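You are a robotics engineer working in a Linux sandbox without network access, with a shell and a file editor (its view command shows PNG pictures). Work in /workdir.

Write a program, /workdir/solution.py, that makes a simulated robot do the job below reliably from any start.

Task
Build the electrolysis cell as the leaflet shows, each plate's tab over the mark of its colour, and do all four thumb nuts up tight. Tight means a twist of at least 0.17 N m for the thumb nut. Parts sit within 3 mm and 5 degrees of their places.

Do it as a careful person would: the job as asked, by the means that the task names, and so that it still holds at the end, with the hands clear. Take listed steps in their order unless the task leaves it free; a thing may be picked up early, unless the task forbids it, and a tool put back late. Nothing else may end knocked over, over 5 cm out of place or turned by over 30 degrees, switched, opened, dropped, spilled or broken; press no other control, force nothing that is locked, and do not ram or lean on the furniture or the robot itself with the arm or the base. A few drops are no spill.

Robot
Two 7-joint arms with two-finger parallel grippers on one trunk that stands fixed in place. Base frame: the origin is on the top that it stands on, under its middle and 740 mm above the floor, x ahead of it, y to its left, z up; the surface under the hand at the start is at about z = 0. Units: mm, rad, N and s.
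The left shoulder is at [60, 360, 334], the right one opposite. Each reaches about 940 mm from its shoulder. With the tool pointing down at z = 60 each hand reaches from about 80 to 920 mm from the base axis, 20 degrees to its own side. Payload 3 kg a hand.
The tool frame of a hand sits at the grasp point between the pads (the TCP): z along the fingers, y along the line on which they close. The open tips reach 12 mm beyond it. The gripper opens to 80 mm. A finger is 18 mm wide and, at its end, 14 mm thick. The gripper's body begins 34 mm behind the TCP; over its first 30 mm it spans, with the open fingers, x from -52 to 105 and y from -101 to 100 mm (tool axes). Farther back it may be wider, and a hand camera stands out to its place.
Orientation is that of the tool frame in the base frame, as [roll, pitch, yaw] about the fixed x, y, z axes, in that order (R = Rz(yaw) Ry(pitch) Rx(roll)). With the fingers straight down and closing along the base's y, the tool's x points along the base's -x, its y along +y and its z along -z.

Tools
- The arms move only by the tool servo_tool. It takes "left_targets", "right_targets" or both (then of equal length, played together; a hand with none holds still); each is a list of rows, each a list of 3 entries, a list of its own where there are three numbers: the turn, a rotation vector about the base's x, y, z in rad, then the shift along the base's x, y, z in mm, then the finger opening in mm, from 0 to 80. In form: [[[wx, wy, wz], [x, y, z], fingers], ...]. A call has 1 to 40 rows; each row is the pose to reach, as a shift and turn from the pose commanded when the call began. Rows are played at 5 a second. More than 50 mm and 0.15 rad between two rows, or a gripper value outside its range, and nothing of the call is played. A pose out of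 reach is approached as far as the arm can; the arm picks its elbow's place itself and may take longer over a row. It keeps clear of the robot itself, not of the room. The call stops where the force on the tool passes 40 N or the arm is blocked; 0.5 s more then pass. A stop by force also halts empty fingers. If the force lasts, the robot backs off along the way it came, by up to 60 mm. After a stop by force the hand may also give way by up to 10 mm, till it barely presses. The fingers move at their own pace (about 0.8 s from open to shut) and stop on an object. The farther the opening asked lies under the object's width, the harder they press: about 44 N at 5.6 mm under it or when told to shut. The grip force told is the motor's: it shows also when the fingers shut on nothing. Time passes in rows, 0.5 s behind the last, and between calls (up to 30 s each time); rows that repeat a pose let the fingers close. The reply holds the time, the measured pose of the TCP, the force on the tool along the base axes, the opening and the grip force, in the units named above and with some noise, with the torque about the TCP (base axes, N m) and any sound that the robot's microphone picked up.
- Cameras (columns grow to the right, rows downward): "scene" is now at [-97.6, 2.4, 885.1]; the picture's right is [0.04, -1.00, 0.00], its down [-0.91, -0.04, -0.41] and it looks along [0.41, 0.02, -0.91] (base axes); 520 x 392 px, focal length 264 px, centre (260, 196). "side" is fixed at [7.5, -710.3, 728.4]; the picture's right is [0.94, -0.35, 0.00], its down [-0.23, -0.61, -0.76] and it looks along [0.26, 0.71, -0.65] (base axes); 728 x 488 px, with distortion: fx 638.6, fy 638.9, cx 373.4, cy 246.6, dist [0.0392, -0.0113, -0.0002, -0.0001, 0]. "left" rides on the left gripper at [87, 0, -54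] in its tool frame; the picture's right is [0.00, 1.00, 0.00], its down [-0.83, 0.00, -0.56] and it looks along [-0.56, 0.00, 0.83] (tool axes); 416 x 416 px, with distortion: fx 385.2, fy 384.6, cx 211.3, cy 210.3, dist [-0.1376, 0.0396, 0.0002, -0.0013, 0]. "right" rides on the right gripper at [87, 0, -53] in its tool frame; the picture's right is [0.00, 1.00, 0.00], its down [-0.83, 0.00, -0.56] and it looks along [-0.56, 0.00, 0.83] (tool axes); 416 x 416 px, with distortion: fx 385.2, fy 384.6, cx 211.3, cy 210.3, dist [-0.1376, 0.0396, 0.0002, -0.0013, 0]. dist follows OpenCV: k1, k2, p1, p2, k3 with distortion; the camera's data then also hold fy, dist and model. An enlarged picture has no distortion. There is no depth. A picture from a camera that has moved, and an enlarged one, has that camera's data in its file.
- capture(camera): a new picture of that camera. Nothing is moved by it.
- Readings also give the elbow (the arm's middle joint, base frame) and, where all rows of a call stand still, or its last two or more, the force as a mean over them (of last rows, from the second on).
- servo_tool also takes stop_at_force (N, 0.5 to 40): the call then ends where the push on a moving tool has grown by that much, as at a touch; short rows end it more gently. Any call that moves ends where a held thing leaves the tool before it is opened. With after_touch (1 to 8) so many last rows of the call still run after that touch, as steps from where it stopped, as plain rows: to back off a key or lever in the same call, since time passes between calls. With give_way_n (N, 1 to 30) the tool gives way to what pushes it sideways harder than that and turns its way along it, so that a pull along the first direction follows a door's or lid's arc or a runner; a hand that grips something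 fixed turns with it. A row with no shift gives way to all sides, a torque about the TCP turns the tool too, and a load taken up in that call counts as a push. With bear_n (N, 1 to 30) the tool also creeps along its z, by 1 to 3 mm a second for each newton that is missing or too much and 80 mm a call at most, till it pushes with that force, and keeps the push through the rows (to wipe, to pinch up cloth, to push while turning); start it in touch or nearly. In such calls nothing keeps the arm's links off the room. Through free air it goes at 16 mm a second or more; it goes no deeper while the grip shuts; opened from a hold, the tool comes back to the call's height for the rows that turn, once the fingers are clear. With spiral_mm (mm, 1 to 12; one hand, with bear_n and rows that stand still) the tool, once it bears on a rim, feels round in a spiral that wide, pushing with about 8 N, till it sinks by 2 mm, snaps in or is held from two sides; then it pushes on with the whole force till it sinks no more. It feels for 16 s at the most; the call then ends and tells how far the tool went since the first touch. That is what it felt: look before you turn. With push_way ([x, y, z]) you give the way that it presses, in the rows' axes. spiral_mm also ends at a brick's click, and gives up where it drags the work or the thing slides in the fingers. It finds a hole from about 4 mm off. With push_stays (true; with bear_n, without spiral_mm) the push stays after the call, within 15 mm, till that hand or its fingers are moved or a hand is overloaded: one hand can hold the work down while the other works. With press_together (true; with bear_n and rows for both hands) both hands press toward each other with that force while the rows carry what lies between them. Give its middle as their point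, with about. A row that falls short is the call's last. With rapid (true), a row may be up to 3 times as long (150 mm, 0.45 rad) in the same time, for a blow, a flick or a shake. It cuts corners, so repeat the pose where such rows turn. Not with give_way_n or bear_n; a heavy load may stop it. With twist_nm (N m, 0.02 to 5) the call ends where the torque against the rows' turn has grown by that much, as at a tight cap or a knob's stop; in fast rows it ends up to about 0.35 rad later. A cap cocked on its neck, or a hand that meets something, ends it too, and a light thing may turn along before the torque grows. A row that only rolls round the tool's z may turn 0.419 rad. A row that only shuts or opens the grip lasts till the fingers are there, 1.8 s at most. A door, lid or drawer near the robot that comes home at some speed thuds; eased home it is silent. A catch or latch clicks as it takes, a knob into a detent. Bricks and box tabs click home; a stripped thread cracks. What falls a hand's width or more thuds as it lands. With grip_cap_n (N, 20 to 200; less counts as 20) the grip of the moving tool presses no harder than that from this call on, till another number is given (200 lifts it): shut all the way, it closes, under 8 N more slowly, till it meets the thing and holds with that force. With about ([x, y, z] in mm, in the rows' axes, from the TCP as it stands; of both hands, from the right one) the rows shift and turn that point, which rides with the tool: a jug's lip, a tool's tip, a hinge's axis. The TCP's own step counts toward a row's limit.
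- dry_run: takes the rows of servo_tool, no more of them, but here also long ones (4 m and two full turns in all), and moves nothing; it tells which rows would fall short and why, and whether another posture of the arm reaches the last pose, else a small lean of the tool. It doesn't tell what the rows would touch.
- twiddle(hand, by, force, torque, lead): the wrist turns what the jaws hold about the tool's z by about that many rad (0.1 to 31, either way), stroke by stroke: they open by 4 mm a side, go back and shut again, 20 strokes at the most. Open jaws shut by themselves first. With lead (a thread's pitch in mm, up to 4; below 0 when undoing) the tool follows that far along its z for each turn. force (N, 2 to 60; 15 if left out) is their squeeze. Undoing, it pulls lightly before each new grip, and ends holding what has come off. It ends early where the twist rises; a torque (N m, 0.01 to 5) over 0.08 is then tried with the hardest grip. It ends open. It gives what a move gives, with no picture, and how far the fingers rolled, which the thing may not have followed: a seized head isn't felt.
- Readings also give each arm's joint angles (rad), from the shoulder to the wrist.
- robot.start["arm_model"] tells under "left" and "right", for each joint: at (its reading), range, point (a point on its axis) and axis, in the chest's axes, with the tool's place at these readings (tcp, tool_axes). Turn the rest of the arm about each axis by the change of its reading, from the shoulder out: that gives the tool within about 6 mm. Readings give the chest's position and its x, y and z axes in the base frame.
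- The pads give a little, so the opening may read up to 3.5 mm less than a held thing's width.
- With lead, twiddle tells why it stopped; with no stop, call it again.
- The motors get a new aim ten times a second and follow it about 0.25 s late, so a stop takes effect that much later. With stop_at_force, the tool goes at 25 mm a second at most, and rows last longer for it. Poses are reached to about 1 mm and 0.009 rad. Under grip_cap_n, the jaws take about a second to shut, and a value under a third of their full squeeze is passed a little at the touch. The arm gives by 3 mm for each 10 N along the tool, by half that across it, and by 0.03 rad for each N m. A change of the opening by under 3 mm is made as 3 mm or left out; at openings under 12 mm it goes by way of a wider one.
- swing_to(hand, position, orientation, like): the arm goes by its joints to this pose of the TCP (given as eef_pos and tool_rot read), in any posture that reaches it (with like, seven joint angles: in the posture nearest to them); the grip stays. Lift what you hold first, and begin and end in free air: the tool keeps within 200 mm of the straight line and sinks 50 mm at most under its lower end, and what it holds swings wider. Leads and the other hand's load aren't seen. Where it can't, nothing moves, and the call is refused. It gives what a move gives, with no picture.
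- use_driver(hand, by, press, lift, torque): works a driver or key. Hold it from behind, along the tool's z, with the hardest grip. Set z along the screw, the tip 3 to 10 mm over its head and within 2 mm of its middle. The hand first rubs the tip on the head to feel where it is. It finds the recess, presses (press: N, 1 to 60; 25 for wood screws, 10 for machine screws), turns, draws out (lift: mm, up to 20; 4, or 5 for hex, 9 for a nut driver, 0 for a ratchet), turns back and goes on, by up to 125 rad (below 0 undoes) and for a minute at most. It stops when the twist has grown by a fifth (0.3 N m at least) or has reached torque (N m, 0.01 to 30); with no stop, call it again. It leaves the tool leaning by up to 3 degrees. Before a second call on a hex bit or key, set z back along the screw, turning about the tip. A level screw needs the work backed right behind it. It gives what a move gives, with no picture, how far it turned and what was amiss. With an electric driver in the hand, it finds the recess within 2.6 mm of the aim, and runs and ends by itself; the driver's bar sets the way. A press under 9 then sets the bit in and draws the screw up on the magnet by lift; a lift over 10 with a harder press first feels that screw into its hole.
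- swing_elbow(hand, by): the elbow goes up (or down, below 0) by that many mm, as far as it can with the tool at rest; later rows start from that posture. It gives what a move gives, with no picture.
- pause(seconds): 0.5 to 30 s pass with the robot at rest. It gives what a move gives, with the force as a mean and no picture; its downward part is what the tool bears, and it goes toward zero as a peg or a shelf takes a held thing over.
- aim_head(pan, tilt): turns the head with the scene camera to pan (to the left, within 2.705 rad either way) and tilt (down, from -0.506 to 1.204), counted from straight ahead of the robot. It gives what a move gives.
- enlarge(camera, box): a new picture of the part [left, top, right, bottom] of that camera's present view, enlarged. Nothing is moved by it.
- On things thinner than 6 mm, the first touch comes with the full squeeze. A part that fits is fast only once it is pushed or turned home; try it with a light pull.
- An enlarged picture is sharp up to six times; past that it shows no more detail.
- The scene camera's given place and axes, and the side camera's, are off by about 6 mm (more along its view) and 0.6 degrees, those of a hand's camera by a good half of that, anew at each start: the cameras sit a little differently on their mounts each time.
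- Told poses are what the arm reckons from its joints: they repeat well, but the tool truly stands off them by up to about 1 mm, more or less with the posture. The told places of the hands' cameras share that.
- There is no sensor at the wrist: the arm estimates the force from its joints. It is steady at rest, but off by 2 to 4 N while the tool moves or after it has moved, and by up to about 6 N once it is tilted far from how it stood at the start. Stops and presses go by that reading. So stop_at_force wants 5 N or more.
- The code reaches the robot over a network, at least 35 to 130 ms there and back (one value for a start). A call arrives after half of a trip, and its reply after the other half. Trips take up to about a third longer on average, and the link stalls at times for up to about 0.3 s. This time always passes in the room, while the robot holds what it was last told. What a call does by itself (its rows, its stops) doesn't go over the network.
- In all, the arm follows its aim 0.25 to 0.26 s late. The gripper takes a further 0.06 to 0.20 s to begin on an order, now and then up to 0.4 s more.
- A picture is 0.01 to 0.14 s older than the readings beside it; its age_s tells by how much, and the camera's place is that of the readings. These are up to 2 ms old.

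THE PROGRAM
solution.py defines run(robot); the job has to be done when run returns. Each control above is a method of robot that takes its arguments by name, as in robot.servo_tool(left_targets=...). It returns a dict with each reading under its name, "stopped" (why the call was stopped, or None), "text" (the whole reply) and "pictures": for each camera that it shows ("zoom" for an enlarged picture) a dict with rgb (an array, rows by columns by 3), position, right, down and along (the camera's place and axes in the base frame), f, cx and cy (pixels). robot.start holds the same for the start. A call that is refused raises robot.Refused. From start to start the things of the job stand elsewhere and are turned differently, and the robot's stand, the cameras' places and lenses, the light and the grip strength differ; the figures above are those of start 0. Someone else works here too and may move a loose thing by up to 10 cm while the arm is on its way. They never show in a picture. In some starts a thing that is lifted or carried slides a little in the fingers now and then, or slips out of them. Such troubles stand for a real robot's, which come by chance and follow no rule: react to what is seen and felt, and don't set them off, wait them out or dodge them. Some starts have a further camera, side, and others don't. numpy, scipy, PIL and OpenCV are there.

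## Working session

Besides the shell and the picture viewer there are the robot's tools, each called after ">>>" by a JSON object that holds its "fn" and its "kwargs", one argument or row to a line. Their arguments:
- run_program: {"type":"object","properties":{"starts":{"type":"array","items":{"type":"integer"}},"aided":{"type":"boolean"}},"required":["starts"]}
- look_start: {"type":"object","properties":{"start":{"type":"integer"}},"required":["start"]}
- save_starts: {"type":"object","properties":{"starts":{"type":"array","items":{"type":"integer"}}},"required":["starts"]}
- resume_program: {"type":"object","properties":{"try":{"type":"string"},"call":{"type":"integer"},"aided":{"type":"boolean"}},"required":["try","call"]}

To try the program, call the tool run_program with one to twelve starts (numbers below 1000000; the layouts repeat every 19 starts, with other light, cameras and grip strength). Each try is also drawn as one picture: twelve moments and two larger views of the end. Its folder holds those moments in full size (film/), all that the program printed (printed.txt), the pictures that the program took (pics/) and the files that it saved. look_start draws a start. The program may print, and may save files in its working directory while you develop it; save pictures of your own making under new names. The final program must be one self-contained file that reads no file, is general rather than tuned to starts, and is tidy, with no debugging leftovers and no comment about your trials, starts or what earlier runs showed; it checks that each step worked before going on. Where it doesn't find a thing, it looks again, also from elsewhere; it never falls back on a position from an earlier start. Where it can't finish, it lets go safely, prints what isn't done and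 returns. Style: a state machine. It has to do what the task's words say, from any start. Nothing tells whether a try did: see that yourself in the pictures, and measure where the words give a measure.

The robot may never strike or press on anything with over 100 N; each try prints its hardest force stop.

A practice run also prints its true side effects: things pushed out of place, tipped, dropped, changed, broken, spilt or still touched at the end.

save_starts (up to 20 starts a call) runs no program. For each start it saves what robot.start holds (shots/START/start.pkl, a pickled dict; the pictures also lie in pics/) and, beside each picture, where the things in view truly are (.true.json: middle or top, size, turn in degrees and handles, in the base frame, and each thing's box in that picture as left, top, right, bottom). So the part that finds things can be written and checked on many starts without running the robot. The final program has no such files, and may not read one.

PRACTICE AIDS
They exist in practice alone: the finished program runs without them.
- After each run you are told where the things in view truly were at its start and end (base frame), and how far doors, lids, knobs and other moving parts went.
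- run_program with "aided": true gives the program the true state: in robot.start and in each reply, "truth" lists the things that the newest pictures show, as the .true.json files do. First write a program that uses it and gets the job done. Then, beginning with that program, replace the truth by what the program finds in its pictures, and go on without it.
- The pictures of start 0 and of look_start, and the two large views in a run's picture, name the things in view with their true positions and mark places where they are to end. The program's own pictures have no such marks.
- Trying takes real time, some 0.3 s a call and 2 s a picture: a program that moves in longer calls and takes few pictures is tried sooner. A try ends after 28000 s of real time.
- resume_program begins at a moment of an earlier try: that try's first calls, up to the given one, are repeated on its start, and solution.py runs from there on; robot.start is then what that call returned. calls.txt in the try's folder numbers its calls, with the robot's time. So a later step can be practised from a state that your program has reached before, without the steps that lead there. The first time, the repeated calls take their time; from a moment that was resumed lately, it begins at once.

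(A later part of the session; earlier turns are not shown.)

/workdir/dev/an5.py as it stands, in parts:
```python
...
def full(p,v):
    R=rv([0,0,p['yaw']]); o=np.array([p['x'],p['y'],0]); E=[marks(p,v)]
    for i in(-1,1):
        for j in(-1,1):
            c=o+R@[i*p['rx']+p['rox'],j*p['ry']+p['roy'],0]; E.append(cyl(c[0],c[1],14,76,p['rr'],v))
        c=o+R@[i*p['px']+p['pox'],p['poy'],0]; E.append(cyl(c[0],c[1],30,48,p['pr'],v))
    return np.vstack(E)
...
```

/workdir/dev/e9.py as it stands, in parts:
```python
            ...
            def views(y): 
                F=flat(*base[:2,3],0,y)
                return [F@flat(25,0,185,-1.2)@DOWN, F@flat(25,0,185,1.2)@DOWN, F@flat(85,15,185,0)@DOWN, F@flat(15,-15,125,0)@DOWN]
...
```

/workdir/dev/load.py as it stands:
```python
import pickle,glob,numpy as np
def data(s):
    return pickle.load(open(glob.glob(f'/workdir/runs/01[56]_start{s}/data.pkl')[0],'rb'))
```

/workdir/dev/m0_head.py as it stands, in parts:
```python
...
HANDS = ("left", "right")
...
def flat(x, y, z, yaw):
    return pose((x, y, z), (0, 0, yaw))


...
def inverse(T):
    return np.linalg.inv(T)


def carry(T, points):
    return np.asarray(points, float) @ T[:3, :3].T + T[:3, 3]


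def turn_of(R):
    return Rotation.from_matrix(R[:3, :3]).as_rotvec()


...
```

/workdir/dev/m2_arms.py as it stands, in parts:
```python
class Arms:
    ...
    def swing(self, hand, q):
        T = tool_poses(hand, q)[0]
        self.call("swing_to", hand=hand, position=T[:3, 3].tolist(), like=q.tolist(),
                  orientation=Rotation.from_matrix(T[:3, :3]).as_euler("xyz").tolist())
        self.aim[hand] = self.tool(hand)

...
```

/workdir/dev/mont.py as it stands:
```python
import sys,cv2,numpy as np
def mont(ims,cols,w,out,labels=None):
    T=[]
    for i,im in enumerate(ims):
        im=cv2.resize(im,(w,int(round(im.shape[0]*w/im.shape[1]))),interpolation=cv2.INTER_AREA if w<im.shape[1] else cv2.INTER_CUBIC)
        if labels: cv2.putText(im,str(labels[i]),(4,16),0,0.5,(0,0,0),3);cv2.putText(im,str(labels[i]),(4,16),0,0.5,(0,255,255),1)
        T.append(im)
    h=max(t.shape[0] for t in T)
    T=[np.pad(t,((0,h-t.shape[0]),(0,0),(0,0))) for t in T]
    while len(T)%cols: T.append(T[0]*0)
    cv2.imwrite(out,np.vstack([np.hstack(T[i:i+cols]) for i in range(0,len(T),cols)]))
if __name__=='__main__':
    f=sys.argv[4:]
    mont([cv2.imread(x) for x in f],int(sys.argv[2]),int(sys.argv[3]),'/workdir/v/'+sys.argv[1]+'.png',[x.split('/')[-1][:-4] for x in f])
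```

View /workdir/v/a.png

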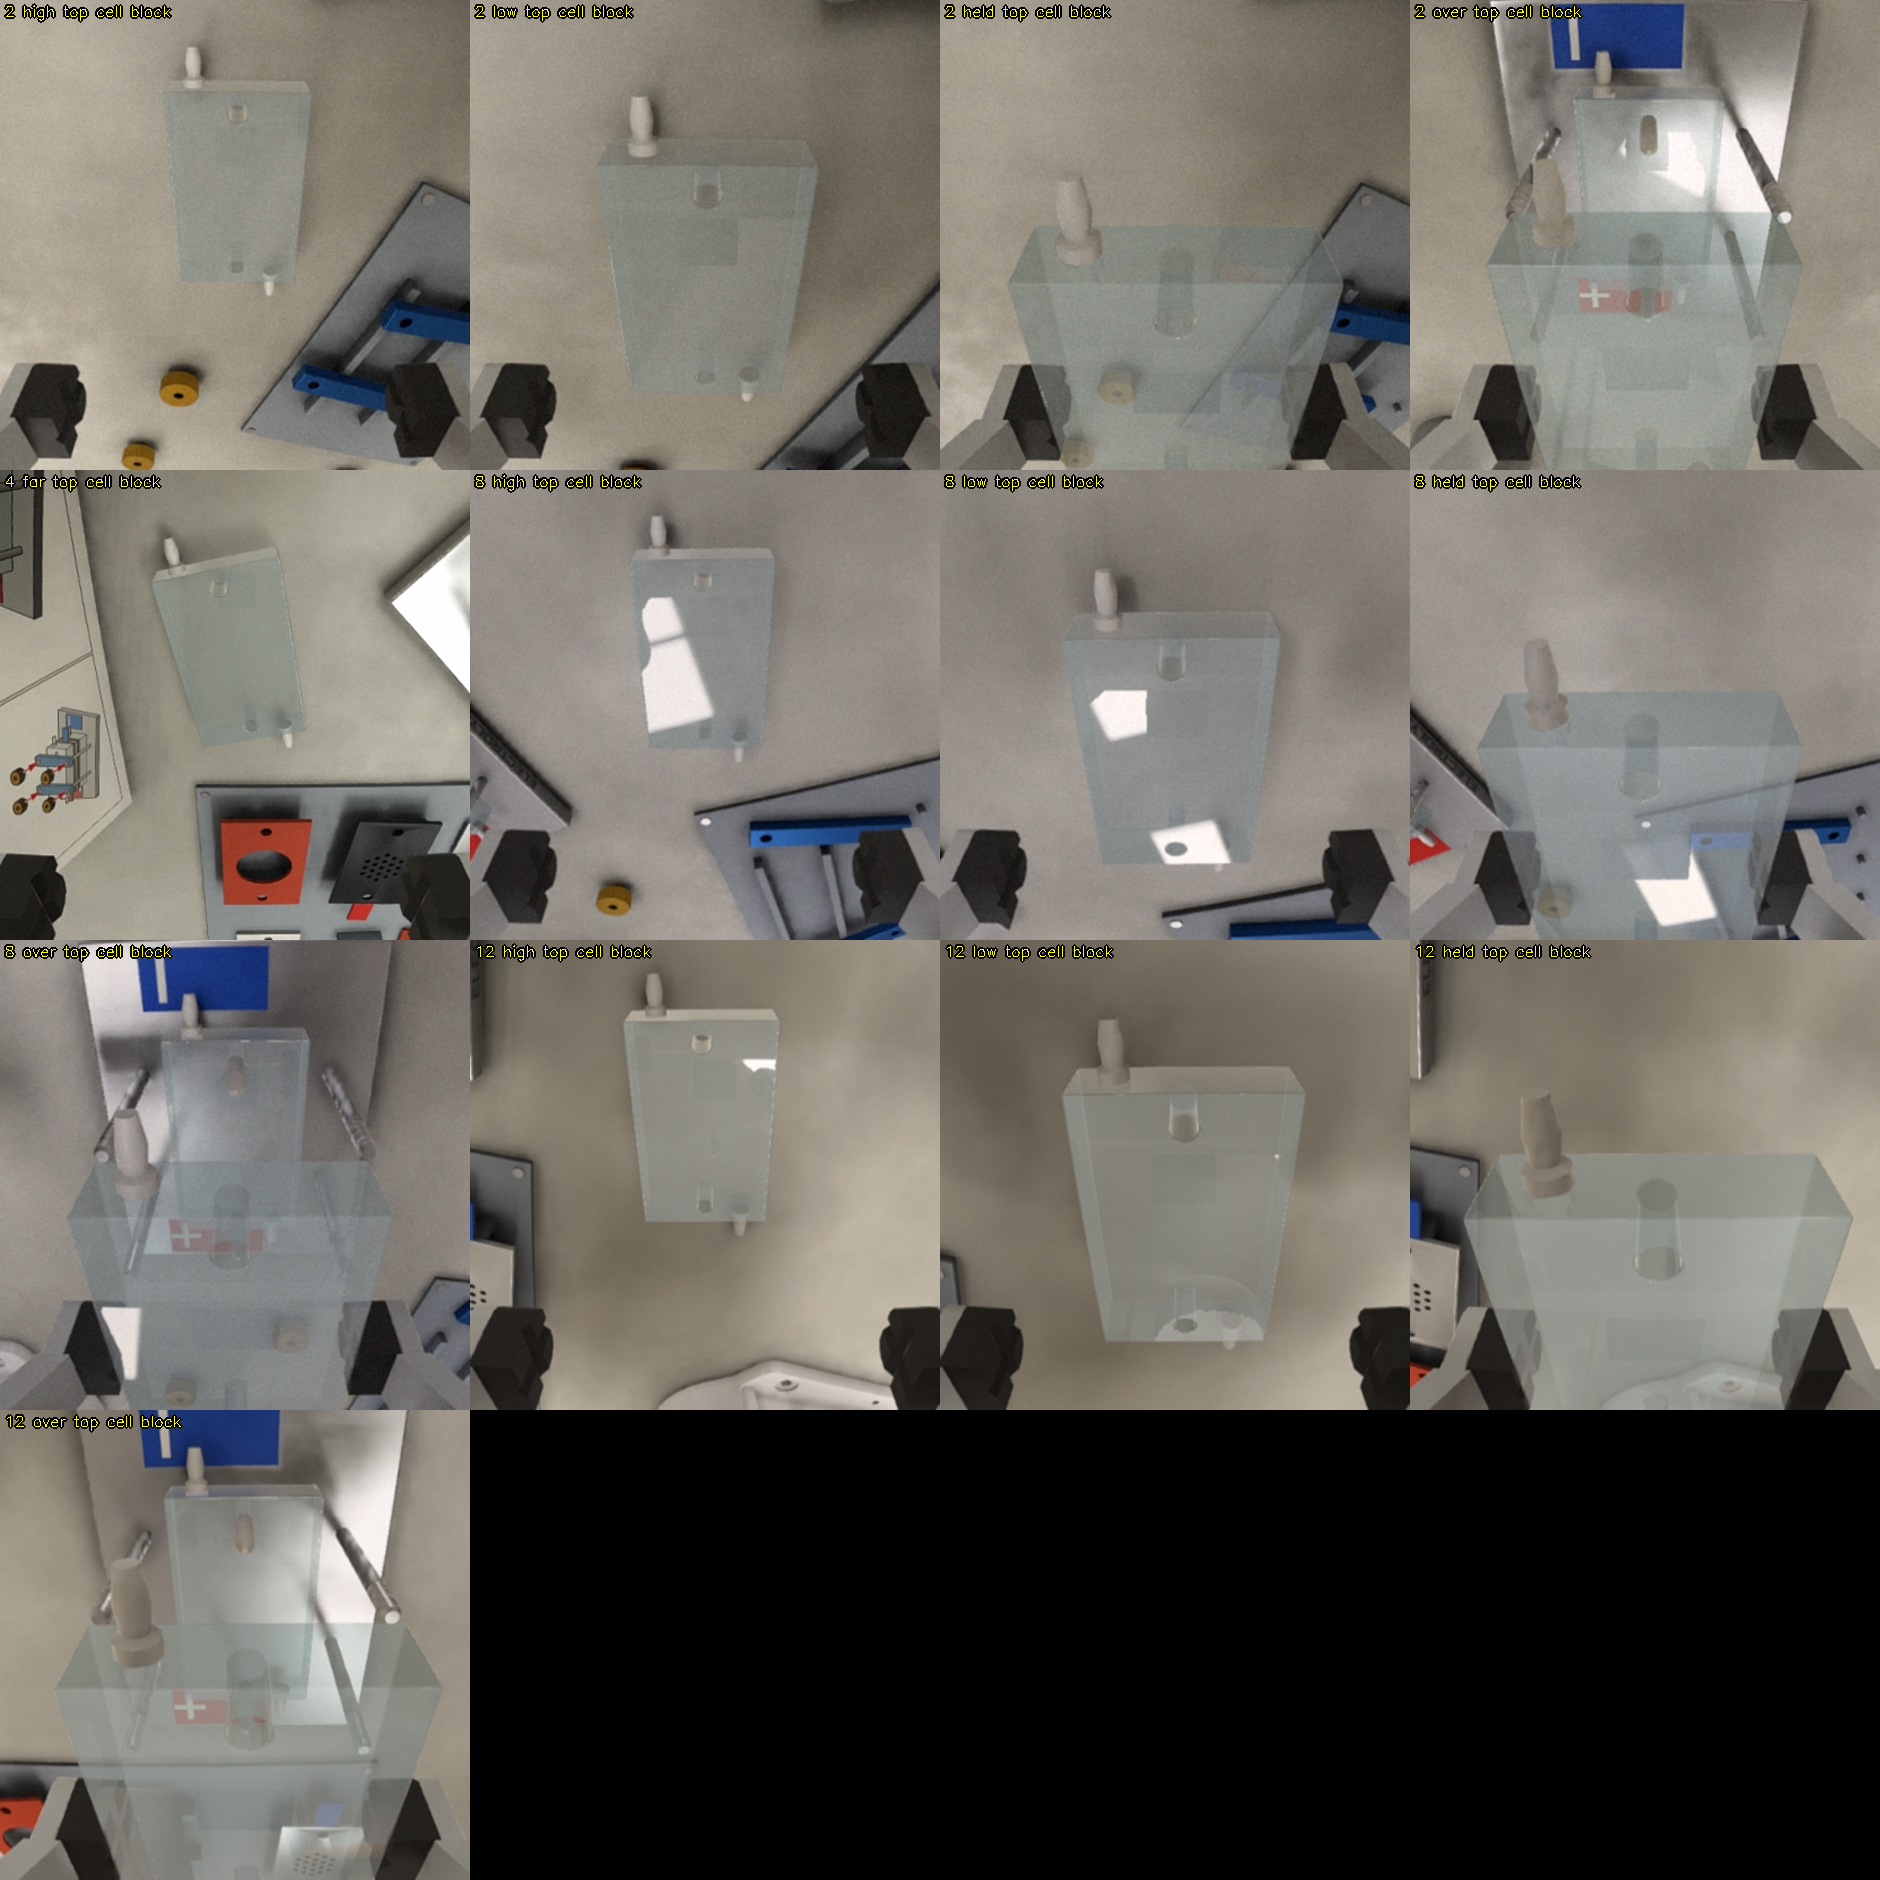

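```bash
cd /workdir/dev; cat > m3_shapes.py <<'E'


# ---------------------------------------------------------------- what the things look like

PLAIN, RED, YELLOW, BLUE, DARK, TINT = range(6)


@dataclass
class Box:
    pose: np.ndarray
    half: np.ndarray

    def at(self, T):
        return Box(T @ self.pose, self.half)

    def grown(self, margin):
        return Box(self.pose, self.half + margin)

    def corners(self):
        return carry(self.pose, np.array(list(itertools.product((-1, 1), repeat=3))) * self.half)

    def skin(self, spacing):
        """Points all over the surface."""
        axes = [np.linspace(-h, h, 2 + int(2 * h / spacing)) for h in self.half]
        points = np.stack(np.meshgrid(*axes), -1).reshape(-1, 3)
        return carry(self.pose, points[(abs(points) > self.half - 1e-6).any(1)])


def box(x, y, z):
    """The box over these three ranges."""
    ranges = np.array([x, y, z], float)
    return Box(pose(ranges.mean(1)), abs(ranges[:, 1] - ranges[:, 0]) / 2)


class Shape:
    """A thing's edges, colours and bulk in its own frame."""

    def __init__(self, name, turns=2):
        self.name, self.turns, self.boxes = name, turns, []
        self.rims = np.zeros((0, 7))    # x, y, lowest z, highest z, outward x, outward y, colour
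        self.posts = np.zeros((0, 8))   # a point on a cylinder's axis, the axis, radius, colour
        self.spots = np.zeros((0, 4))   # a point and its colour; a negative one is absent there

    def rim(self, xy, outward, z, colour):
        count = len(xy)
        rows = np.c_[xy, np.tile(z, (count, 1)), np.broadcast_to(outward, (count, 2)), np.full(count, colour)]
        self.rims = np.r_[self.rims, rows]

    def spot(self, xs, ys, z, colour):
        self.spots = np.r_[self.spots, [(x, y, z, colour) for x in xs for y in ys]]

    def slab(self, x, y, z, colour=PLAIN, spacing=4.5, solid=True):
        corners = np.array([(x[0], y[0]), (x[1], y[0]), (x[1], y[1]), (x[0], y[1])], float)
        for a, b in zip(corners, np.roll(corners, -1, 0)):
            length = np.linalg.norm(b - a)
            along = (b - a) / length
            steps = np.linspace(2, length - 2, max(1, round(length / spacing)))
            self.rim(a + steps[:, None] * along, (along[1], -along[0]), z, colour)
        if solid:
            self.boxes.append(box(x, y, z))

    def circle(self, x, y, radius, z, colour=PLAIN, count=12, hole=True):
        angles = np.arange(count) * math.tau / count
        ring = np.c_[np.cos(angles), np.sin(angles)]
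        self.rim((x, y) + radius * ring, -ring if hole else ring, z, colour)

    def ring_of_spots(self, radius, z, colour, count=8):
        for angle in np.arange(count) * math.tau / count:
            self.spot([radius * math.cos(angle)], [radius * math.sin(angle)], z, colour)

    def post(self, a, b, radius, count, colour=PLAIN):
        axis = np.subtract(b, a) / math.dist(a, b)
        self.posts = np.r_[self.posts, [(*p, *axis, radius, colour) for p in np.linspace(a, b, count)]]

    def edges(self, eye):
        """The edges that show from the eye: points, tangents, outward ways, colours and weights."""
        rims, posts = self.rims, self.posts
        near, far = (rims[:, 3], rims[:, 2]) if eye[2] > 0 else (rims[:, 2], rims[:, 3])
        sight = eye - np.c_[rims[:, :2], near]
        facing = (sight[:, :2] * rims[:, 4:6]).sum(1)
        crease = facing * abs(near - far) > 0.007 * (sight ** 2).sum(1)
        outward = np.c_[rims[:, 4:6], 0 * near]
        tangent = np.cross((0, 0, 1), outward)
        side = np.cross(posts[:, 3:6], eye - posts[:, :3])
        side /= np.linalg.norm(side, axis=1, keepdims=True)
        groups = [(np.c_[rims[:, :2], np.where(facing > 0, far, near)], tangent, outward, rims[:, 6], 1 + 0 * near),
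                  (np.c_[rims[:, :2], near][crease], tangent[crease], outward[crease],
                   np.full(crease.sum(), PLAIN), np.full(crease.sum(), 0.4))]
        groups += [(posts[:, :3] + s * posts[:, 6:7] * side, posts[:, 3:6], s * side, posts[:, 7], np.ones(len(posts)))
                   for s in (-1, 1)]
        return [np.concatenate(column) for column in zip(*groups)]


PIN_X, ROD_X, ROD_Y = 37.0, 26.0, 40.0
PLATE_TOP, STACK_FOOT, PIN_TOP, ROD_TOP = 12.0, 30.0, 60.0, 80.0
RODS = [(ROD_X, ROD_Y), (-ROD_X, -ROD_Y), (ROD_X, -ROD_Y), (-ROD_X, ROD_Y)]
SLOTS = [(-95, -65), (0, -75), (95, -75), (-95, 75), (0, 75)]


def sheet_shape(name, thickness, colour=PLAIN, tab=None):
    shape, z = Shape(name, 1 if tab else 2), (-thickness / 2, thickness / 2)
    shape.slab((-46, 46), (-28, 28), z, colour)
    for x in (-PIN_X, PIN_X):
        shape.circle(x, 0, 3.6, (z[1], z[1]), count=8)
    if colour != PLAIN:
        shape.spot((-40, -27, 27, 40), (-22, -10, 10, 22), z[1], colour)
        shape.spot((-13, 0, 13), (-23.5, 23.5), z[1], colour)
    if tab:
        shape.slab((46, 70), (-8, 8), z, tab, spacing=3)
        shape.spot((50, 54, 58, 62, 66), (-4, 0, 4), z[1], tab)
        shape.spot((38, 50, 58, 66, 77), (-15, 15), z[1], -tab)
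        shape.spot((-20, 0, 20, 40, 77), (0,), z[1], -tab)
    return shape


def gasket_shape():
    shape = sheet_shape("gasket", 3, RED)
    shape.circle(0, 0, 19, (-1.5, 1.5), RED, count=28)
    shape.ring_of_spots(12, 1.5, -RED)
    shape.spot((-54, 54), (-20, 0, 20), 1.5, -RED)
    shape.spot((-30, 0, 30), (-35, 35), 1.5, -RED)
    return shape


def membrane_shape():
    shape = sheet_shape("membrane frame", 4)
    shape.circle(0, 0, 19, (1.2, 1.2), YELLOW, count=28, hole=False)
    for radius, colour in ((7, YELLOW), (15, YELLOW), (24, -YELLOW)):
        shape.ring_of_spots(radius, 2, colour)
    return shape


def add_glass(shape, z):
    shape.slab((-46, 46), (-28, 28), (z - 9, z + 9))
    for s in (-1, 1):
        shape.post((s * 52, s * 17, z), (s * 59, s * 17, z), 3.0, 4)
        shape.boxes.append(box((s * 46, s * 61), (s * 13, s * 21), (z - 4, z + 4)))


def block_shape():
    shape = Shape("top block")
    add_glass(shape, 0)
    for x in (-PIN_X, PIN_X):
        shape.circle(x, 0, 3.6, (9, 9), count=8)
    shape.spot((-40, -20, 0, 20, 40), (-21, 0, 21), 9, TINT)
    shape.spot((-40, -20, 0, 20, 40), (-37, 37), 0, -TINT)
    shape.spot((-55, 55), (-17, 0, 17), 0, -TINT)
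    return shape


def bar_shape():
    shape = Shape("clamp bar")
    shape.slab((-50, 50), (-8, 8), (-4, 4), BLUE, spacing=3.5)
    for x in (-ROD_Y, ROD_Y):
        shape.circle(x, 0, 3.6, (4, 4), count=8)
    shape.spot((-46, -32, -20, -7, 7, 20, 32, 46), (-4.5, 4.5), 4, BLUE)
    shape.spot((-42, -21, 0, 21, 42), (-17, 17), 0, -BLUE)
    shape.spot((-59, 59), (-3, 3), 0, -BLUE)
    return shape


def nut_shape():
    shape = Shape("thumb nut", turns=0)
    shape.circle(0, 0, 11, (-7.5, 7.5), YELLOW, count=32, hole=False)
    shape.circle(0, 0, 2.9, (7.5, 7.5), count=10)
    shape.post((0, 0, -4), (0, 0, 4), 11, 3, YELLOW)
    shape.ring_of_spots(7, 5, YELLOW)
    shape.ring_of_spots(19, 0, -YELLOW)
    shape.boxes += [box((-10.2, 10.2), (-4.2, 4.2), (-7.5, 7.5)).at(flat(0, 0, 0, n * math.pi / 4)) for n in range(4)]
    return shape


def cell_shape():
    shape = Shape("cell base", turns=1)
    shape.slab((-80, 80), (-60, 60), (0, PLATE_TOP), spacing=12)
    for x, colour in (((53.15, 76.85), BLUE), ((-76.85, -53.15), RED)):
        shape.slab(x, (-12.85, 36.85), (12.2, 12.2), colour, spacing=2.5, solid=False)
        shape.spot(np.linspace(*x, 5)[1:-1], (-8, 0, 8, 16), 12.2, colour)
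        shape.spot(np.linspace(*x, 5)[1:-1], (-21, 45), 12.2, -colour)
    shape.boxes.append(box((-46, 46), (-28, 28), (PLATE_TOP, STACK_FOOT)))
    for s in (-1, 1):
        shape.boxes.append(box((s * 46, s * 61), (s * 13, s * 21), (17, 25)))
        shape.boxes.append(box((s * PIN_X - 2.5, s * PIN_X + 2.5), (-2.5, 2.5), (STACK_FOOT, PIN_TOP)))
    for x, y in RODS:
        shape.post((x, y, 20), (x, y, 77), 3.0, 10)
        shape.boxes.append(box((x - 2.7, x + 2.7), (y - 2.7, y + 2.7), (PLATE_TOP, ROD_TOP)))
    return shape


def tray_shape(name, half_x, half_y):
    shape = Shape(name, turns=1)
    shape.slab((-half_x, half_x), (-half_y, half_y), (0, 4), spacing=8)
    for inset, colour in ((8, TINT), (-10, -TINT)):
        x, y = half_x - inset, half_y - inset
        shape.spot(np.linspace(-x, x, 7), (-y, y), 4, colour)
        shape.spot((-x, x), np.linspace(-y, y, 7), 4, colour)
    return shape


def sheet_tray_shape():
    shape = tray_shape("sheet tray", 135, 135)
    for (x, y), side in itertools.product(SLOTS, (-27.5, 27.5)):
        shape.slab((x - 20, x + 20), (y + side - 3, y + side + 3), (4, 18), spacing=8)
    return shape


def bar_tray_shape():
    shape = tray_shape("bar tray", 80, 110)
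    for x in (-52, -8):
        shape.slab((x - 3, x + 3), (-60, 60), (4, 14), spacing=8)
    shape.boxes += [box((53.5, 58.5), (y - 2.5, y + 2.5), (4, 16)) for y in (-75, -25, 25, 75)]
    return shape


def leaflet_shape():
    """The leaning board: its frame lies on the middle of its foot, with x toward the wall."""
    shape = Shape("leaflet", turns=1)
    shape.post((0, -205, 2), (0, 205, 2), 0, 30)
    for y in (-210, 210):
        shape.post((4, y, 7), (189, y, 262), 0, 20)
    return shape


GASKET, MEMBRANE, BLOCK, BAR, NUT = gasket_shape(), membrane_shape(), block_shape(), bar_shape(), nut_shape()
ANODE, CATHODE = sheet_shape("anode plate", 3, DARK, RED), sheet_shape("cathode plate", 3, tab=BLUE)
CELL, SHEET_TRAY, BAR_TRAY, LEAFLET = cell_shape(), sheet_tray_shape(), bar_tray_shape(), leaflet_shape()
E
cat > m4_sight.py <<'E'


# ---------------------------------------------------------------- seeing

WAYS = 8
UNKNOWN = 0.4
FREE = (50, 50, 20, 0.6, 0.6, 0.6)
LEVEL = (50, 50, 0.4, 0.002, 0.002, 0.6)


def ramp(value, low, high):
    return np.clip((value - low) / (high - low), 0, 1)


def colours(rgb):
    """How well each pixel fits each colour, in the order PLAIN, RED, YELLOW, BLUE, DARK, TINT."""
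    light = np.log(np.maximum(rgb, 0) + 10)
    a, b = light[..., 0] - light[..., 1], light[..., 1] - light[..., 2]
    return np.stack([0 * a, ramp(a - 0.4 * np.maximum(b, 0), 0.2, 0.5), ramp(b - abs(a), 0.06, 0.26),
                     ramp(-a - b, 0.4, 0.8), ramp(-light.max(-1), -4.4, -3.95), ramp(-a - b, -0.01, 0.11)], -1)


def hidden(eye, points, boxes):
    """Which points lie behind one of the boxes."""
    behind = np.zeros(len(points), bool)
    for solid in boxes:
        start = (eye - solid.pose[:3, 3]) @ solid.pose[:3, :3]
        way = (points - eye) @ solid.pose[:3, :3] + 1e-9
        a, b = (-solid.half - start) / way, (solid.half - start) / way
        enter, leave = np.minimum(a, b).max(1), np.maximum(a, b).min(1)
        behind |= (enter < leave) & (enter < 0.99) & (leave > 0)
    return behind


class Camera:
    """What is learnt about a camera: how it sits on its mount, and how it shows the table's grey."""

    def __init__(self):
        self.mount, self.grey = np.eye(4), None


class View:
    """Pictures from one place, joined into one without distortion or colour cast."""

    def __init__(self, camera, pictures, blocks=(), focal=None):
        first = pictures[0]
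        self.camera, self.blocks, self.focal = camera, list(blocks), focal or first["f"]
        self.told = pose(first["position"])
        self.told[:3, :3] = Rotation.from_matrix(np.array([first[k] for k in ("right", "down", "along")]).T).as_matrix()
        spans = [(np.array([(0, 0), p["rgb"].shape[1::-1]]) - (p["cx"], p["cy"])) * self.focal / p["f"] for p in pictures]
        margin = 10 if "dist" in first else 0
        self.centre = margin - np.min(spans, (0, 1)) - 0.5
        size = tuple(int(n) for n in np.max(spans, (0, 1)) + self.centre + margin + 1)
        wanted = np.array([[self.focal, 0, self.centre[0]], [0, self.focal, self.centre[1]], [0, 0, 1]])
        total, weights = 0, 0
        for p in pictures:
            lens = np.array([[p["f"], 0, p["cx"] - 0.5], [0, p.get("fy", p["f"]), p["cy"] - 0.5], [0, 0, 1]])
            u, v = cv2.initUndistortRectifyMap(lens, np.array(p.get("dist", np.zeros(5)), float), None, wanted,
                                               size, cv2.CV_32FC1)
            rows, columns = p["rgb"].shape[:2]
            weight = np.clip(np.minimum.reduce([u, v, columns - 1 - u, rows - 1 - v]), 0, 40)[..., None]
            total += weight * cv2.remap(p["rgb"].astype(np.float32), u, v, cv2.INTER_CUBIC, None, cv2.BORDER_REPLICATE)
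            weights += weight
        self.known = weights[..., 0] > 1.5
        rgb = cv2.GaussianBlur(total / np.maximum(weights, 1e-3), (0, 0), 0.6)
        if camera.grey is None:
            pixels = rgb[::3, ::3][self.known[::3, ::3]]
            camera.grey = np.median(pixels[pixels.sum(1) > np.percentile(pixels.sum(1), 40)], 0)
        self.rgb = rgb * np.float32(160 / camera.grey)
        self.grain = 0.8 + float(np.median(np.linalg.norm(self.rgb[2::3, ::3] - self.rgb[:-2:3, ::3], axis=2)))
        self.layers = {}

    @property
    def pose(self):
        return self.told @ self.camera.mount

    @property
    def eye(self):
        return self.pose[:3, 3]

    def project(self, points):
        T = self.pose
        seen = (points - T[:3, 3]) @ T[:3, :3]
        return seen[..., :2] / np.maximum(seen[..., 2:], 1.0) * self.focal + self.centre

    def shows(self, points, blocks=()):
        column, row = np.round(self.project(points)).astype(int).T
        rows, columns = self.known.shape
        inside = self.known[np.clip(row, 0, rows - 1), np.clip(column, 0, columns - 1)]
        return inside & ~hidden(self.eye, points, self.blocks + list(blocks))

    def maps(self, shrink):
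        """The picture, shrunk, as layers: edges by their way, then colours, then their absence."""
        if shrink not in self.layers:
            rows, columns = np.array(self.known.shape) // shrink
            small, known = (cv2.resize(np.float32(image[:rows * shrink, :columns * shrink]), (columns, rows),
                                       interpolation=cv2.INTER_AREA) for image in (self.rgb, self.known))
            light = np.log(np.maximum(small, 0) + 25)
            dx, dy = cv2.Sobel(light, -1, 1, 0, scale=0.125), cv2.Sobel(light, -1, 0, 1, scale=0.125)
            straight, slanted = (cv2.GaussianBlur(t.sum(2), (0, 0), 0.7) for t in (dx * dx - dy * dy, 2 * dx * dy))
            layers = []
            for angle in np.arange(WAYS) * math.tau / WAYS:
                edge = np.sqrt(np.maximum(0, straight * math.cos(angle) + slanted * math.sin(angle) -
                                          0.5 * np.hypot(straight, slanted)))
                layers.append(edge / (edge + 0.015))
            tints = list(np.moveaxis(colours(small), -1, 0))
            layers = np.array(layers + tints + [1 - tint for tint in tints], np.float32)
            pixels = (np.stack(np.meshgrid(range(columns), range(rows)), -1) + 0.5) * shrink - 0.5
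            far = carry(self.pose, 2000 * np.dstack([(pixels - self.centre) / self.focal, np.ones((rows, columns))]))
            blind = (known < 1) | hidden(self.eye, far.reshape(-1, 3), self.blocks).reshape(rows, columns)
            blind[[0, -1]] = blind[:, [0, -1]] = True
            layers[:, cv2.dilate(np.uint8(blind), None) > 0] = UNKNOWN
            self.layers[shrink] = layers
        return self.layers[shrink]


def grid(centre, reach, step):
    """Points on a level grid around the centre."""
    reach = np.broadcast_to(reach, 2)
    x, y = np.meshgrid(*(np.arange(-(r // step), r // step + 1) * step for r in reach))
    return np.c_[x.ravel(), y.ravel(), np.zeros(x.size)] + centre


def scan(shape, view, turned, places, cell=2.5):
    """How well the shape, turned like this, fits the view at each of the places."""
    middle = places.mean(0)
    shrink = max(1, round(cell * view.focal / np.linalg.norm(middle - view.eye)))
    layers = view.maps(shrink)
    R, camera = turned[:3, :3], view.pose
    points, tangents, _, _, weights = shape.edges((view.eye - middle) @ R)
    picked = np.flatnonzero(weights == 1)
    picked = picked[::max(1, len(picked) // 40)]
    points, tangents = points[picked] @ R.T, tangents[picked] @ R.T
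    along = view.project(middle + points + tangents) - view.project(middle + points)
    layer = np.round(np.arctan2(along[:, 0], -along[:, 1]) * WAYS / math.pi).astype(int) % WAYS
    colour = shape.spots[:, 3].astype(int)
    layer = np.r_[layer, WAYS + np.where(colour > 0, colour, TINT + 1 - colour)]
    shares = np.r_[np.full(len(points), 1 / len(points)), np.full(len(colour), 1 / max(1, len(colour)))]
    offsets = np.float32(np.r_[points, shape.spots[:, :3] @ R.T] @ camera[:3, :3])
    origins = np.float32((places - camera[:3, 3]) @ camera[:3, :3])
    scale = np.float32(view.focal / shrink) / np.maximum(origins[:, None, 2] + offsets[:, 2], 1)
    column, row = (np.clip((origins[:, None, k] + offsets[:, k]) * scale + float(view.centre[k] + 0.5) / shrink,
                           0, layers.shape[2 - k] - 1).astype(np.int32) for k in (0, 1))
    return layers[layer, row, column] @ np.float32(shares / shares.sum())


def match(shape, T, view, reach, blocks=()):
    """Finds the shape's edges within reach pixels: points, their normals, offsets, weights, qualities."""
    points, tangents, outward, colour, weights = shape.edges(carry(inverse(T), view.eye))
    shown = view.shows(carry(T, points), blocks)
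    if not shown.any():
        return np.zeros((0, 3)), np.zeros((0, 2)), np.zeros(0), np.zeros(0), np.zeros(0)
    points, tangents, outward, colour, weights = (a[shown] for a in (points, tangents, outward, colour, weights))
    at = view.project(carry(T, points))
    along = view.project(carry(T, points + tangents)) - at
    length = np.linalg.norm(along, axis=1, keepdims=True) + 1e-9
    normal = along[:, ::-1] * (1, -1) / length
    normal *= np.where(((view.project(carry(T, points + outward)) - at) * normal).sum(1) < 0, -1, 1)[:, None]
    steps = np.arange(-2 * math.ceil(reach) - 5, 2 * math.ceil(reach) + 6) / 2
    profile = 0
    for k in (-1, -0.5, 0, 0.5, 1):
        line = at + k * along * np.clip(1.0, 1.2 / length, 3 / length)
        samples = np.float32(line[:, None] + steps[:, None] * normal[:, None])
        profile += cv2.remap(view.rgb, samples[..., 0], samples[..., 1], cv2.INTER_LINEAR) / 5
    step = np.linalg.norm(profile[:, 2:] - profile[:, :-2], axis=2)
    before, here, after = step[:, 3:-5], step[:, 4:-4], step[:, 5:-3]
    tint = np.take_along_axis(colours(profile), colour.astype(int)[:, None, None], 2)[..., 0]
    gate = np.where(colour[:, None] == PLAIN, 1, 0.3 + 0.7 * ramp(tint[:, :-10] - tint[:, 10:], 0, 0.5))
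    quality = ((here >= before) & (here > after)) * gate * here ** 2 / (here ** 2 + view.grain ** 2)
    steps = steps[5:-5]
    best = (quality * here ** 0.3 * np.exp(-0.7 * (steps / reach) ** 2)).argmax(1)
    before, here, after, quality = (a[np.arange(len(best)), best] for a in (before, here, after, quality))
    offset = steps[best] + np.clip(0.25 * (before - after) / np.minimum(before - 2 * here + after, -1e-6), -0.5, 0.5)
    return points, normal, offset, weights, quality


def twist_between(A, B):
    step = inverse(A) @ B
    return np.r_[step[:3, 3], turn_of(step)]


def fit(shape, start, views, slack=FREE, reach=6.0, blocks=(), calibrate=False):
    """The pose near start that lays the shape's edges on those in the views, and how well it does.

    slack: how far it may stray from start, along and about its own axes. With calibrate, the
    camera's place on its mount is fitted too.
    """
    T, camera = start.copy(), views[0].camera
    stiffness = 1 / np.r_[slack, (4, 4, 4, 0.015, 0.015, 0.015)] ** 2
    count = 12 if calibrate else 6
    for share in (1, 0.8, 0.55, 0.35, 0.2, 0.1, 0, 0):
        rows, misses, trusts, spreads = [], [], [], []
        for view in views:
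            pixels = max(1.5, share * reach * view.focal / np.linalg.norm(view.eye - T[:3, 3]))
            points, normal, offset, weights, quality = match(shape, T, view, pixels, blocks)
            relative = inverse(view.pose) @ T
            seen = carry(relative, points)
            pull = np.c_[normal, -(normal * seen[:, :2]).sum(1) / seen[:, 2]] * view.focal / seen[:, 2:]
            own = pull @ relative[:3, :3]
            rows.append(np.c_[own, np.cross(points, own), -pull, -np.cross(seen, pull)][:, :count])
            misses.append(offset)
            trusts.append(weights * quality)
            spreads.append(np.full(len(offset), 0.35 * pixels))
        rows, misses, trusts, spreads = (np.concatenate(a) for a in (rows, misses, trusts, spreads))
        strayed = np.r_[twist_between(start, T), twist_between(np.eye(4), camera.mount)]
        change = np.zeros(count)
        for _ in range(4):
            weighted = rows.T * trusts / (spreads ** 2 + (misses - rows @ change) ** 2) / 3
            change = np.linalg.solve(weighted @ rows + np.diag(stiffness[:count]),
                                     weighted @ misses - (stiffness * strayed)[:count])
        T = T @ pose(change[:3], change[3:6])
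        if calibrate:
            camera.mount = camera.mount @ pose(change[6:9], change[9:])
    return T, agreement(shape, T, views, blocks)


def agreement(shape, T, views, blocks=()):
    """From 0 to 1: how well the views bear out the shape's edges and colours at this pose."""
    edges, spots = np.array([0.0, 12.0]), np.array([1.0, 3.0])
    for view in views:
        _, _, offset, weights, quality = match(shape, T, view, 2.0, blocks)
        edges += (weights * quality / (1 + offset ** 4)).sum(), weights.sum()
        points = carry(T, shape.spots[:, :3])
        shown = view.shows(points, blocks)
        column, row = np.round(view.project(points[shown])).astype(int).T
        colour = shape.spots[shown, 3].astype(int)
        tint = colours(view.rgb[row, column])[np.arange(len(colour)), abs(colour)]
        spots += np.where(colour > 0, tint, 1 - tint).sum(), len(colour)
    return edges[0] / edges[1] * (ramp(spots[0] / spots[1], 0.2, 0.8) if len(shape.spots) else 1)
E
cat > lib.py <<'E'
import sys; sys.path.insert(0,'/workdir/dev')
from load import *
from mont import mont
for _f in ('m0_head','m1_body','m2_arms','m3_shapes','m4_sight'):
    exec(compile(open(f'/workdir/dev/{_f}.py').read(),_f,'exec'))
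np.set_printoptions(precision=2,suppress=True,linewidth=200)
NAMES={'cell gasket':GASKET,'anode plate':ANODE,'cathode plate':CATHODE,'membrane frame':MEMBRANE,'top cell block':BLOCK,'clamp bar':BAR,'thumb nut':NUT,'cell base':CELL}
def tpose(t):
    T=flat(*t['centre'],math.radians(t['yaw'])); n=t['name']
    if 'anode' in n: T=T@flat(12,0,0,math.pi)
    if 'cathode' in n: T=T@flat(-12,0,0,0)
    if 'bar' in n: T=T@flat(0,0,0,math.pi/2)
    if 'base' in n: T[2,3]=0
    if n=='leaflet': T=T@flat(0,-96.5,-133,math.pi/2)
    return T
def fingers_at(tool,w): return [box((-12,12),(s*(w/2-2),s*(w/2+32)),(-34,14)).at(tool) for s in(-1,1)]
def draw(v,items,k=2,blocks=()):
    im=cv2.resize(np.uint8(np.clip(v.rgb[:,:,::-1],0,255)),None,fx=k,fy=k,interpolation=cv2.INTER_CUBIC)
    for sh,T in items:
        p,n,o,w,q=match(sh,T,v,2.0,blocks)
        for u,g in zip(v.project(carry(T,p)),q/(1+o**4)):
            cv2.circle(im,tuple(int(x) for x in np.round(((u+.5)*k-.5)*8)),9,(0,255,0) if g>.4 else (255,0,255),-1,cv2.LINE_AA,3)
    return im
E
cat > t2.py <<'E'
from lib import *
import time
ims=[]; MOUNT={}
for s in range(1,17):
    D=data(s); cell=tpose([t for t in D[0]['truth'] if t['name']=='cell base'][0])
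    for h in HANDS:
        cam=Camera(); E=[d for d in D if d['tag']=='calib' and d['hand']==h]
        if not E: continue
        t0=time.time()
        V=[View(cam,[d['pic']],fingers_at(d['tool'],d['width'])) for d in E]
        T=cell@flat(3,-2,0,.02)
        T,a=fit(CELL,T,V,LEVEL,8,[CELL.boxes[1].at(T)],True)
        T[2,3]=0
        T,a=fit(CELL,T,V,(50,50,.1,.001,.001,.6),3,[CELL.boxes[1].at(T)],True)
        MOUNT[s,h]=cam
        print(s,h,len(V),round(a,2),twist_between(cell,T)*(1,1,1,1e3,1e3,1e3),twist_between(np.eye(4),cam.mount)*(1,1,1,1e3,1e3,1e3),cam.grey.round(),round(V[0].grain,1),round(time.time()-t0,2))
        if s==2 and h=='right': ims=[draw(v,[(CELL,T)],2,[CELL.boxes[1].at(T)]) for v in V]
mont(ims,2,870,'/workdir/v/a.png')
pickle.dump({k:(c.mount,c.grey) for k,c in MOUNT.items()},open('mounts.pkl','wb'))
E
python3 t2.py
```

```text
1 left 4 0.65 [ 0.7  -0.31  0.    2.18 -2.94 -2.58] [ 5.13 -3.91  1.15 -3.82 -0.04  1.9 ] [174. 164. 147.] 2.7 0.16
1 right 4 0.76 [ 0.67  0.63 -0.    0.84  1.69 -1.59] [-0.71 -2.57 -2.2   5.57 -7.6   3.48] [143. 137. 122.] 4.5 0.15
2 left 4 0.78 [-0.55 -1.02 -0.    0.49  1.48 -2.52] [ 1.61 -2.96 -5.94 -4.55 -3.35  1.4 ] [161. 154. 140.] 4.6 0.15
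2 right 4 0.75 [ 0.72 -0.47 -0.    1.01 -0.07 -4.4 ] [0.39 1.31 2.83 2.6  1.74 7.05] [146. 138. 123.] 3.1 0.14
3 left 4 0.77 [ -0.47   0.32   0.    -1.49  -5.03 -13.66] [ 1.6   2.86  2.46  3.27 -1.16  6.2 ] [154. 151. 139.] 2.9 0.15
3 right 4 0.75 [ 0.19  0.87  0.    1.04  1.74 -7.86] [ 1.38 -1.36  2.95 -1.76 -3.05  3.48] [150. 147. 136.] 2.9 0.15
4 left 4 0.8 [ 0.36  0.5  -0.    0.64 -0.59 -7.83] [-0.01  2.52  0.11  2.63 -3.18  0.83] [164. 157. 141.] 4.1 0.15
4 right 4 0.8 [ 1.13  0.77  0.    2.63  1.14 -8.17] [ 1.2  -2.42  4.68  3.68  3.94  0.44] [141. 140. 130.] 4.3 0.16
5 left 4 0.74 [-0.33  1.08  0.01  0.87  1.26 -2.24] [ 0.62 -4.43  9.04 -2.13  1.87 -4.35] [151. 147. 141.] 4.6 0.16
5 right 4 0.79 [ 0.53  0.67 -0.    2.02 -0.84 -7.56] [-0.69 -0.13 -1.5   1.98 -6.84  4.58] [139. 140. 133.] 2.9 0.15
6 left 4 0.75 [-0.25  0.33 -0.    0.18  1.29 -2.3 ] [ 0.36  1.07 -3.26  7.31 -7.79 -5.64] [169. 168. 159.] 2.8 0.16
6 right 4 0.78 [ 0.07 -0.13  0.   -1.57 -1.15 -5.76] [  3.15   1.62   3.57   1.62 -10.08   0.83] [163. 159. 154.] 4.0 0.16
7 left 4 0.8 [-0.1   0.26  0.    1.07  0.49  9.81] [ 3.93 -2.85  3.57  5.14 -0.4  -2.59] [152. 141. 128.] 4.3 0.15
7 right 4 0.78 [ 0.47 -0.7   0.    0.32  2.3   2.72] [ 0.28  3.83  2.52  4.33 -5.    0.71] [187. 188. 173.] 3.1 0.16
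8 left 4 0.75 [ 0.36  0.02 -0.    2.15 -2.38  6.03] [ 2.08 -0.69 -9.71  6.1  -3.89 -2.44] [162. 157. 152.] 4.0 0.15
8 right 4 0.8 [ 0.07 -0.1  -0.    0.02  0.06 -1.41] [ 4.49 -0.11 -2.11  4.24  3.82 -1.46] [156. 150. 144.] 3.1 0.16
9 left 4 0.79 [ 0.7   0.01 -0.    1.41 -1.8   7.31] [-2.05  0.12 -3.02 -1.2   4.83  4.74] [170. 167. 154.] 3.3 0.16
9 right 4 0.74 [ 1.07  1.32 -0.    0.09 -0.84  9.52] [ 0.48 -2.55 -5.33  8.55 -1.06  2.67] [150. 144. 128.] 4.8 0.15
10 left 4 0.77 [-0.27  0.75  0.    0.69 -1.33 -9.18] [-2.47  0.69  5.31  1.34  1.05  5.2 ] [156. 158. 151.] 2.9 0.15
10 right 4 0.71 [ 0.33  1.12  0.   -0.14 -0.66 -8.47] [ 2.14 -5.03 -0.98  6.33 -0.3   4.96] [179. 170. 154.] 3.5 0.15
11 left 4 0.78 [ 0.33 -0.02 -0.    1.31  0.69 -3.26] [ -4.02  -3.22  -4.61 -10.16  -1.2    0.59] [169. 166. 153.] 2.7 0.15
11 right 4 0.8 [ 0.03 -0.01  0.    2.81  2.74 -0.11] [-1.5  -0.86  1.9   9.61  7.12 -0.02] [166. 163. 148.] 3.3 0.15
12 left 4 0.78 [ 0.03 -0.29 -0.    0.57 -0.61  4.54] [-1.38  1.1  -2.47  4.43 -0.86  7.73] [131. 121. 106.] 3.0 0.14
12 right 4 0.77 [ 0.31 -0.04  0.    2.18 -0.35  2.24] [-1.06  0.54  3.05  5.83 -8.69  3.24] [166. 158. 145.] 2.8 0.15
13 left 4 0.8 [ 0.18 -0.05  0.    0.23  0.61  1.5 ] [ 0.48 -1.32  1.06 -2.17 -3.37  4.34] [181. 180. 167.] 4.2 0.14
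13 right 4 0.77 [-0.29 -0.46 -0.   -0.07 -1.2  -0.05] [-0.64 -0.15 -2.58  1.2  -3.68  5.45] [183. 171. 147.] 2.4 0.15
14 left 4 0.79 [ 0.31 -0.42 -0.    0.28  1.36 -6.48] [-0.45  1.64 -5.4   2.52  1.63  2.29] [170. 169. 160.] 3.7 0.15
14 right 4 0.8 [-0.27  0.5  -0.    1.6  -1.09 -6.57] [ 2.93 -1.01 -1.41 -2.06 -4.41  4.63] [158. 153. 146.] 3.4 0.16
15 left 4 0.75 [  0.72   0.53  -0.     0.44   1.5  -11.69] [-0.93 -3.01 -6.24 -5.    0.19 16.63] [145. 139. 121.] 3.5 0.16
15 right 4 0.75 [ 0.79 -0.55  0.   -0.16  1.03 -3.49] [ 1.48 -1.22 -1.94  3.25 -1.52 -0.29] [147. 146. 130.] 3.0 0.16
16 left 4 0.74 [ 0.18 -0.96  0.    1.48  1.51  7.35] [ 0.    0.94  2.34 13.72  3.45  2.02] [154. 143. 131.] 3.8 0.16
16 right 4 0.71 [ 0.61 -0.92  0.    2.    0.27  2.94] [-3.65 -1.69 -0.09 -8.24  2.21  3.66] [211. 204. 190.] 4.2 0.16
```

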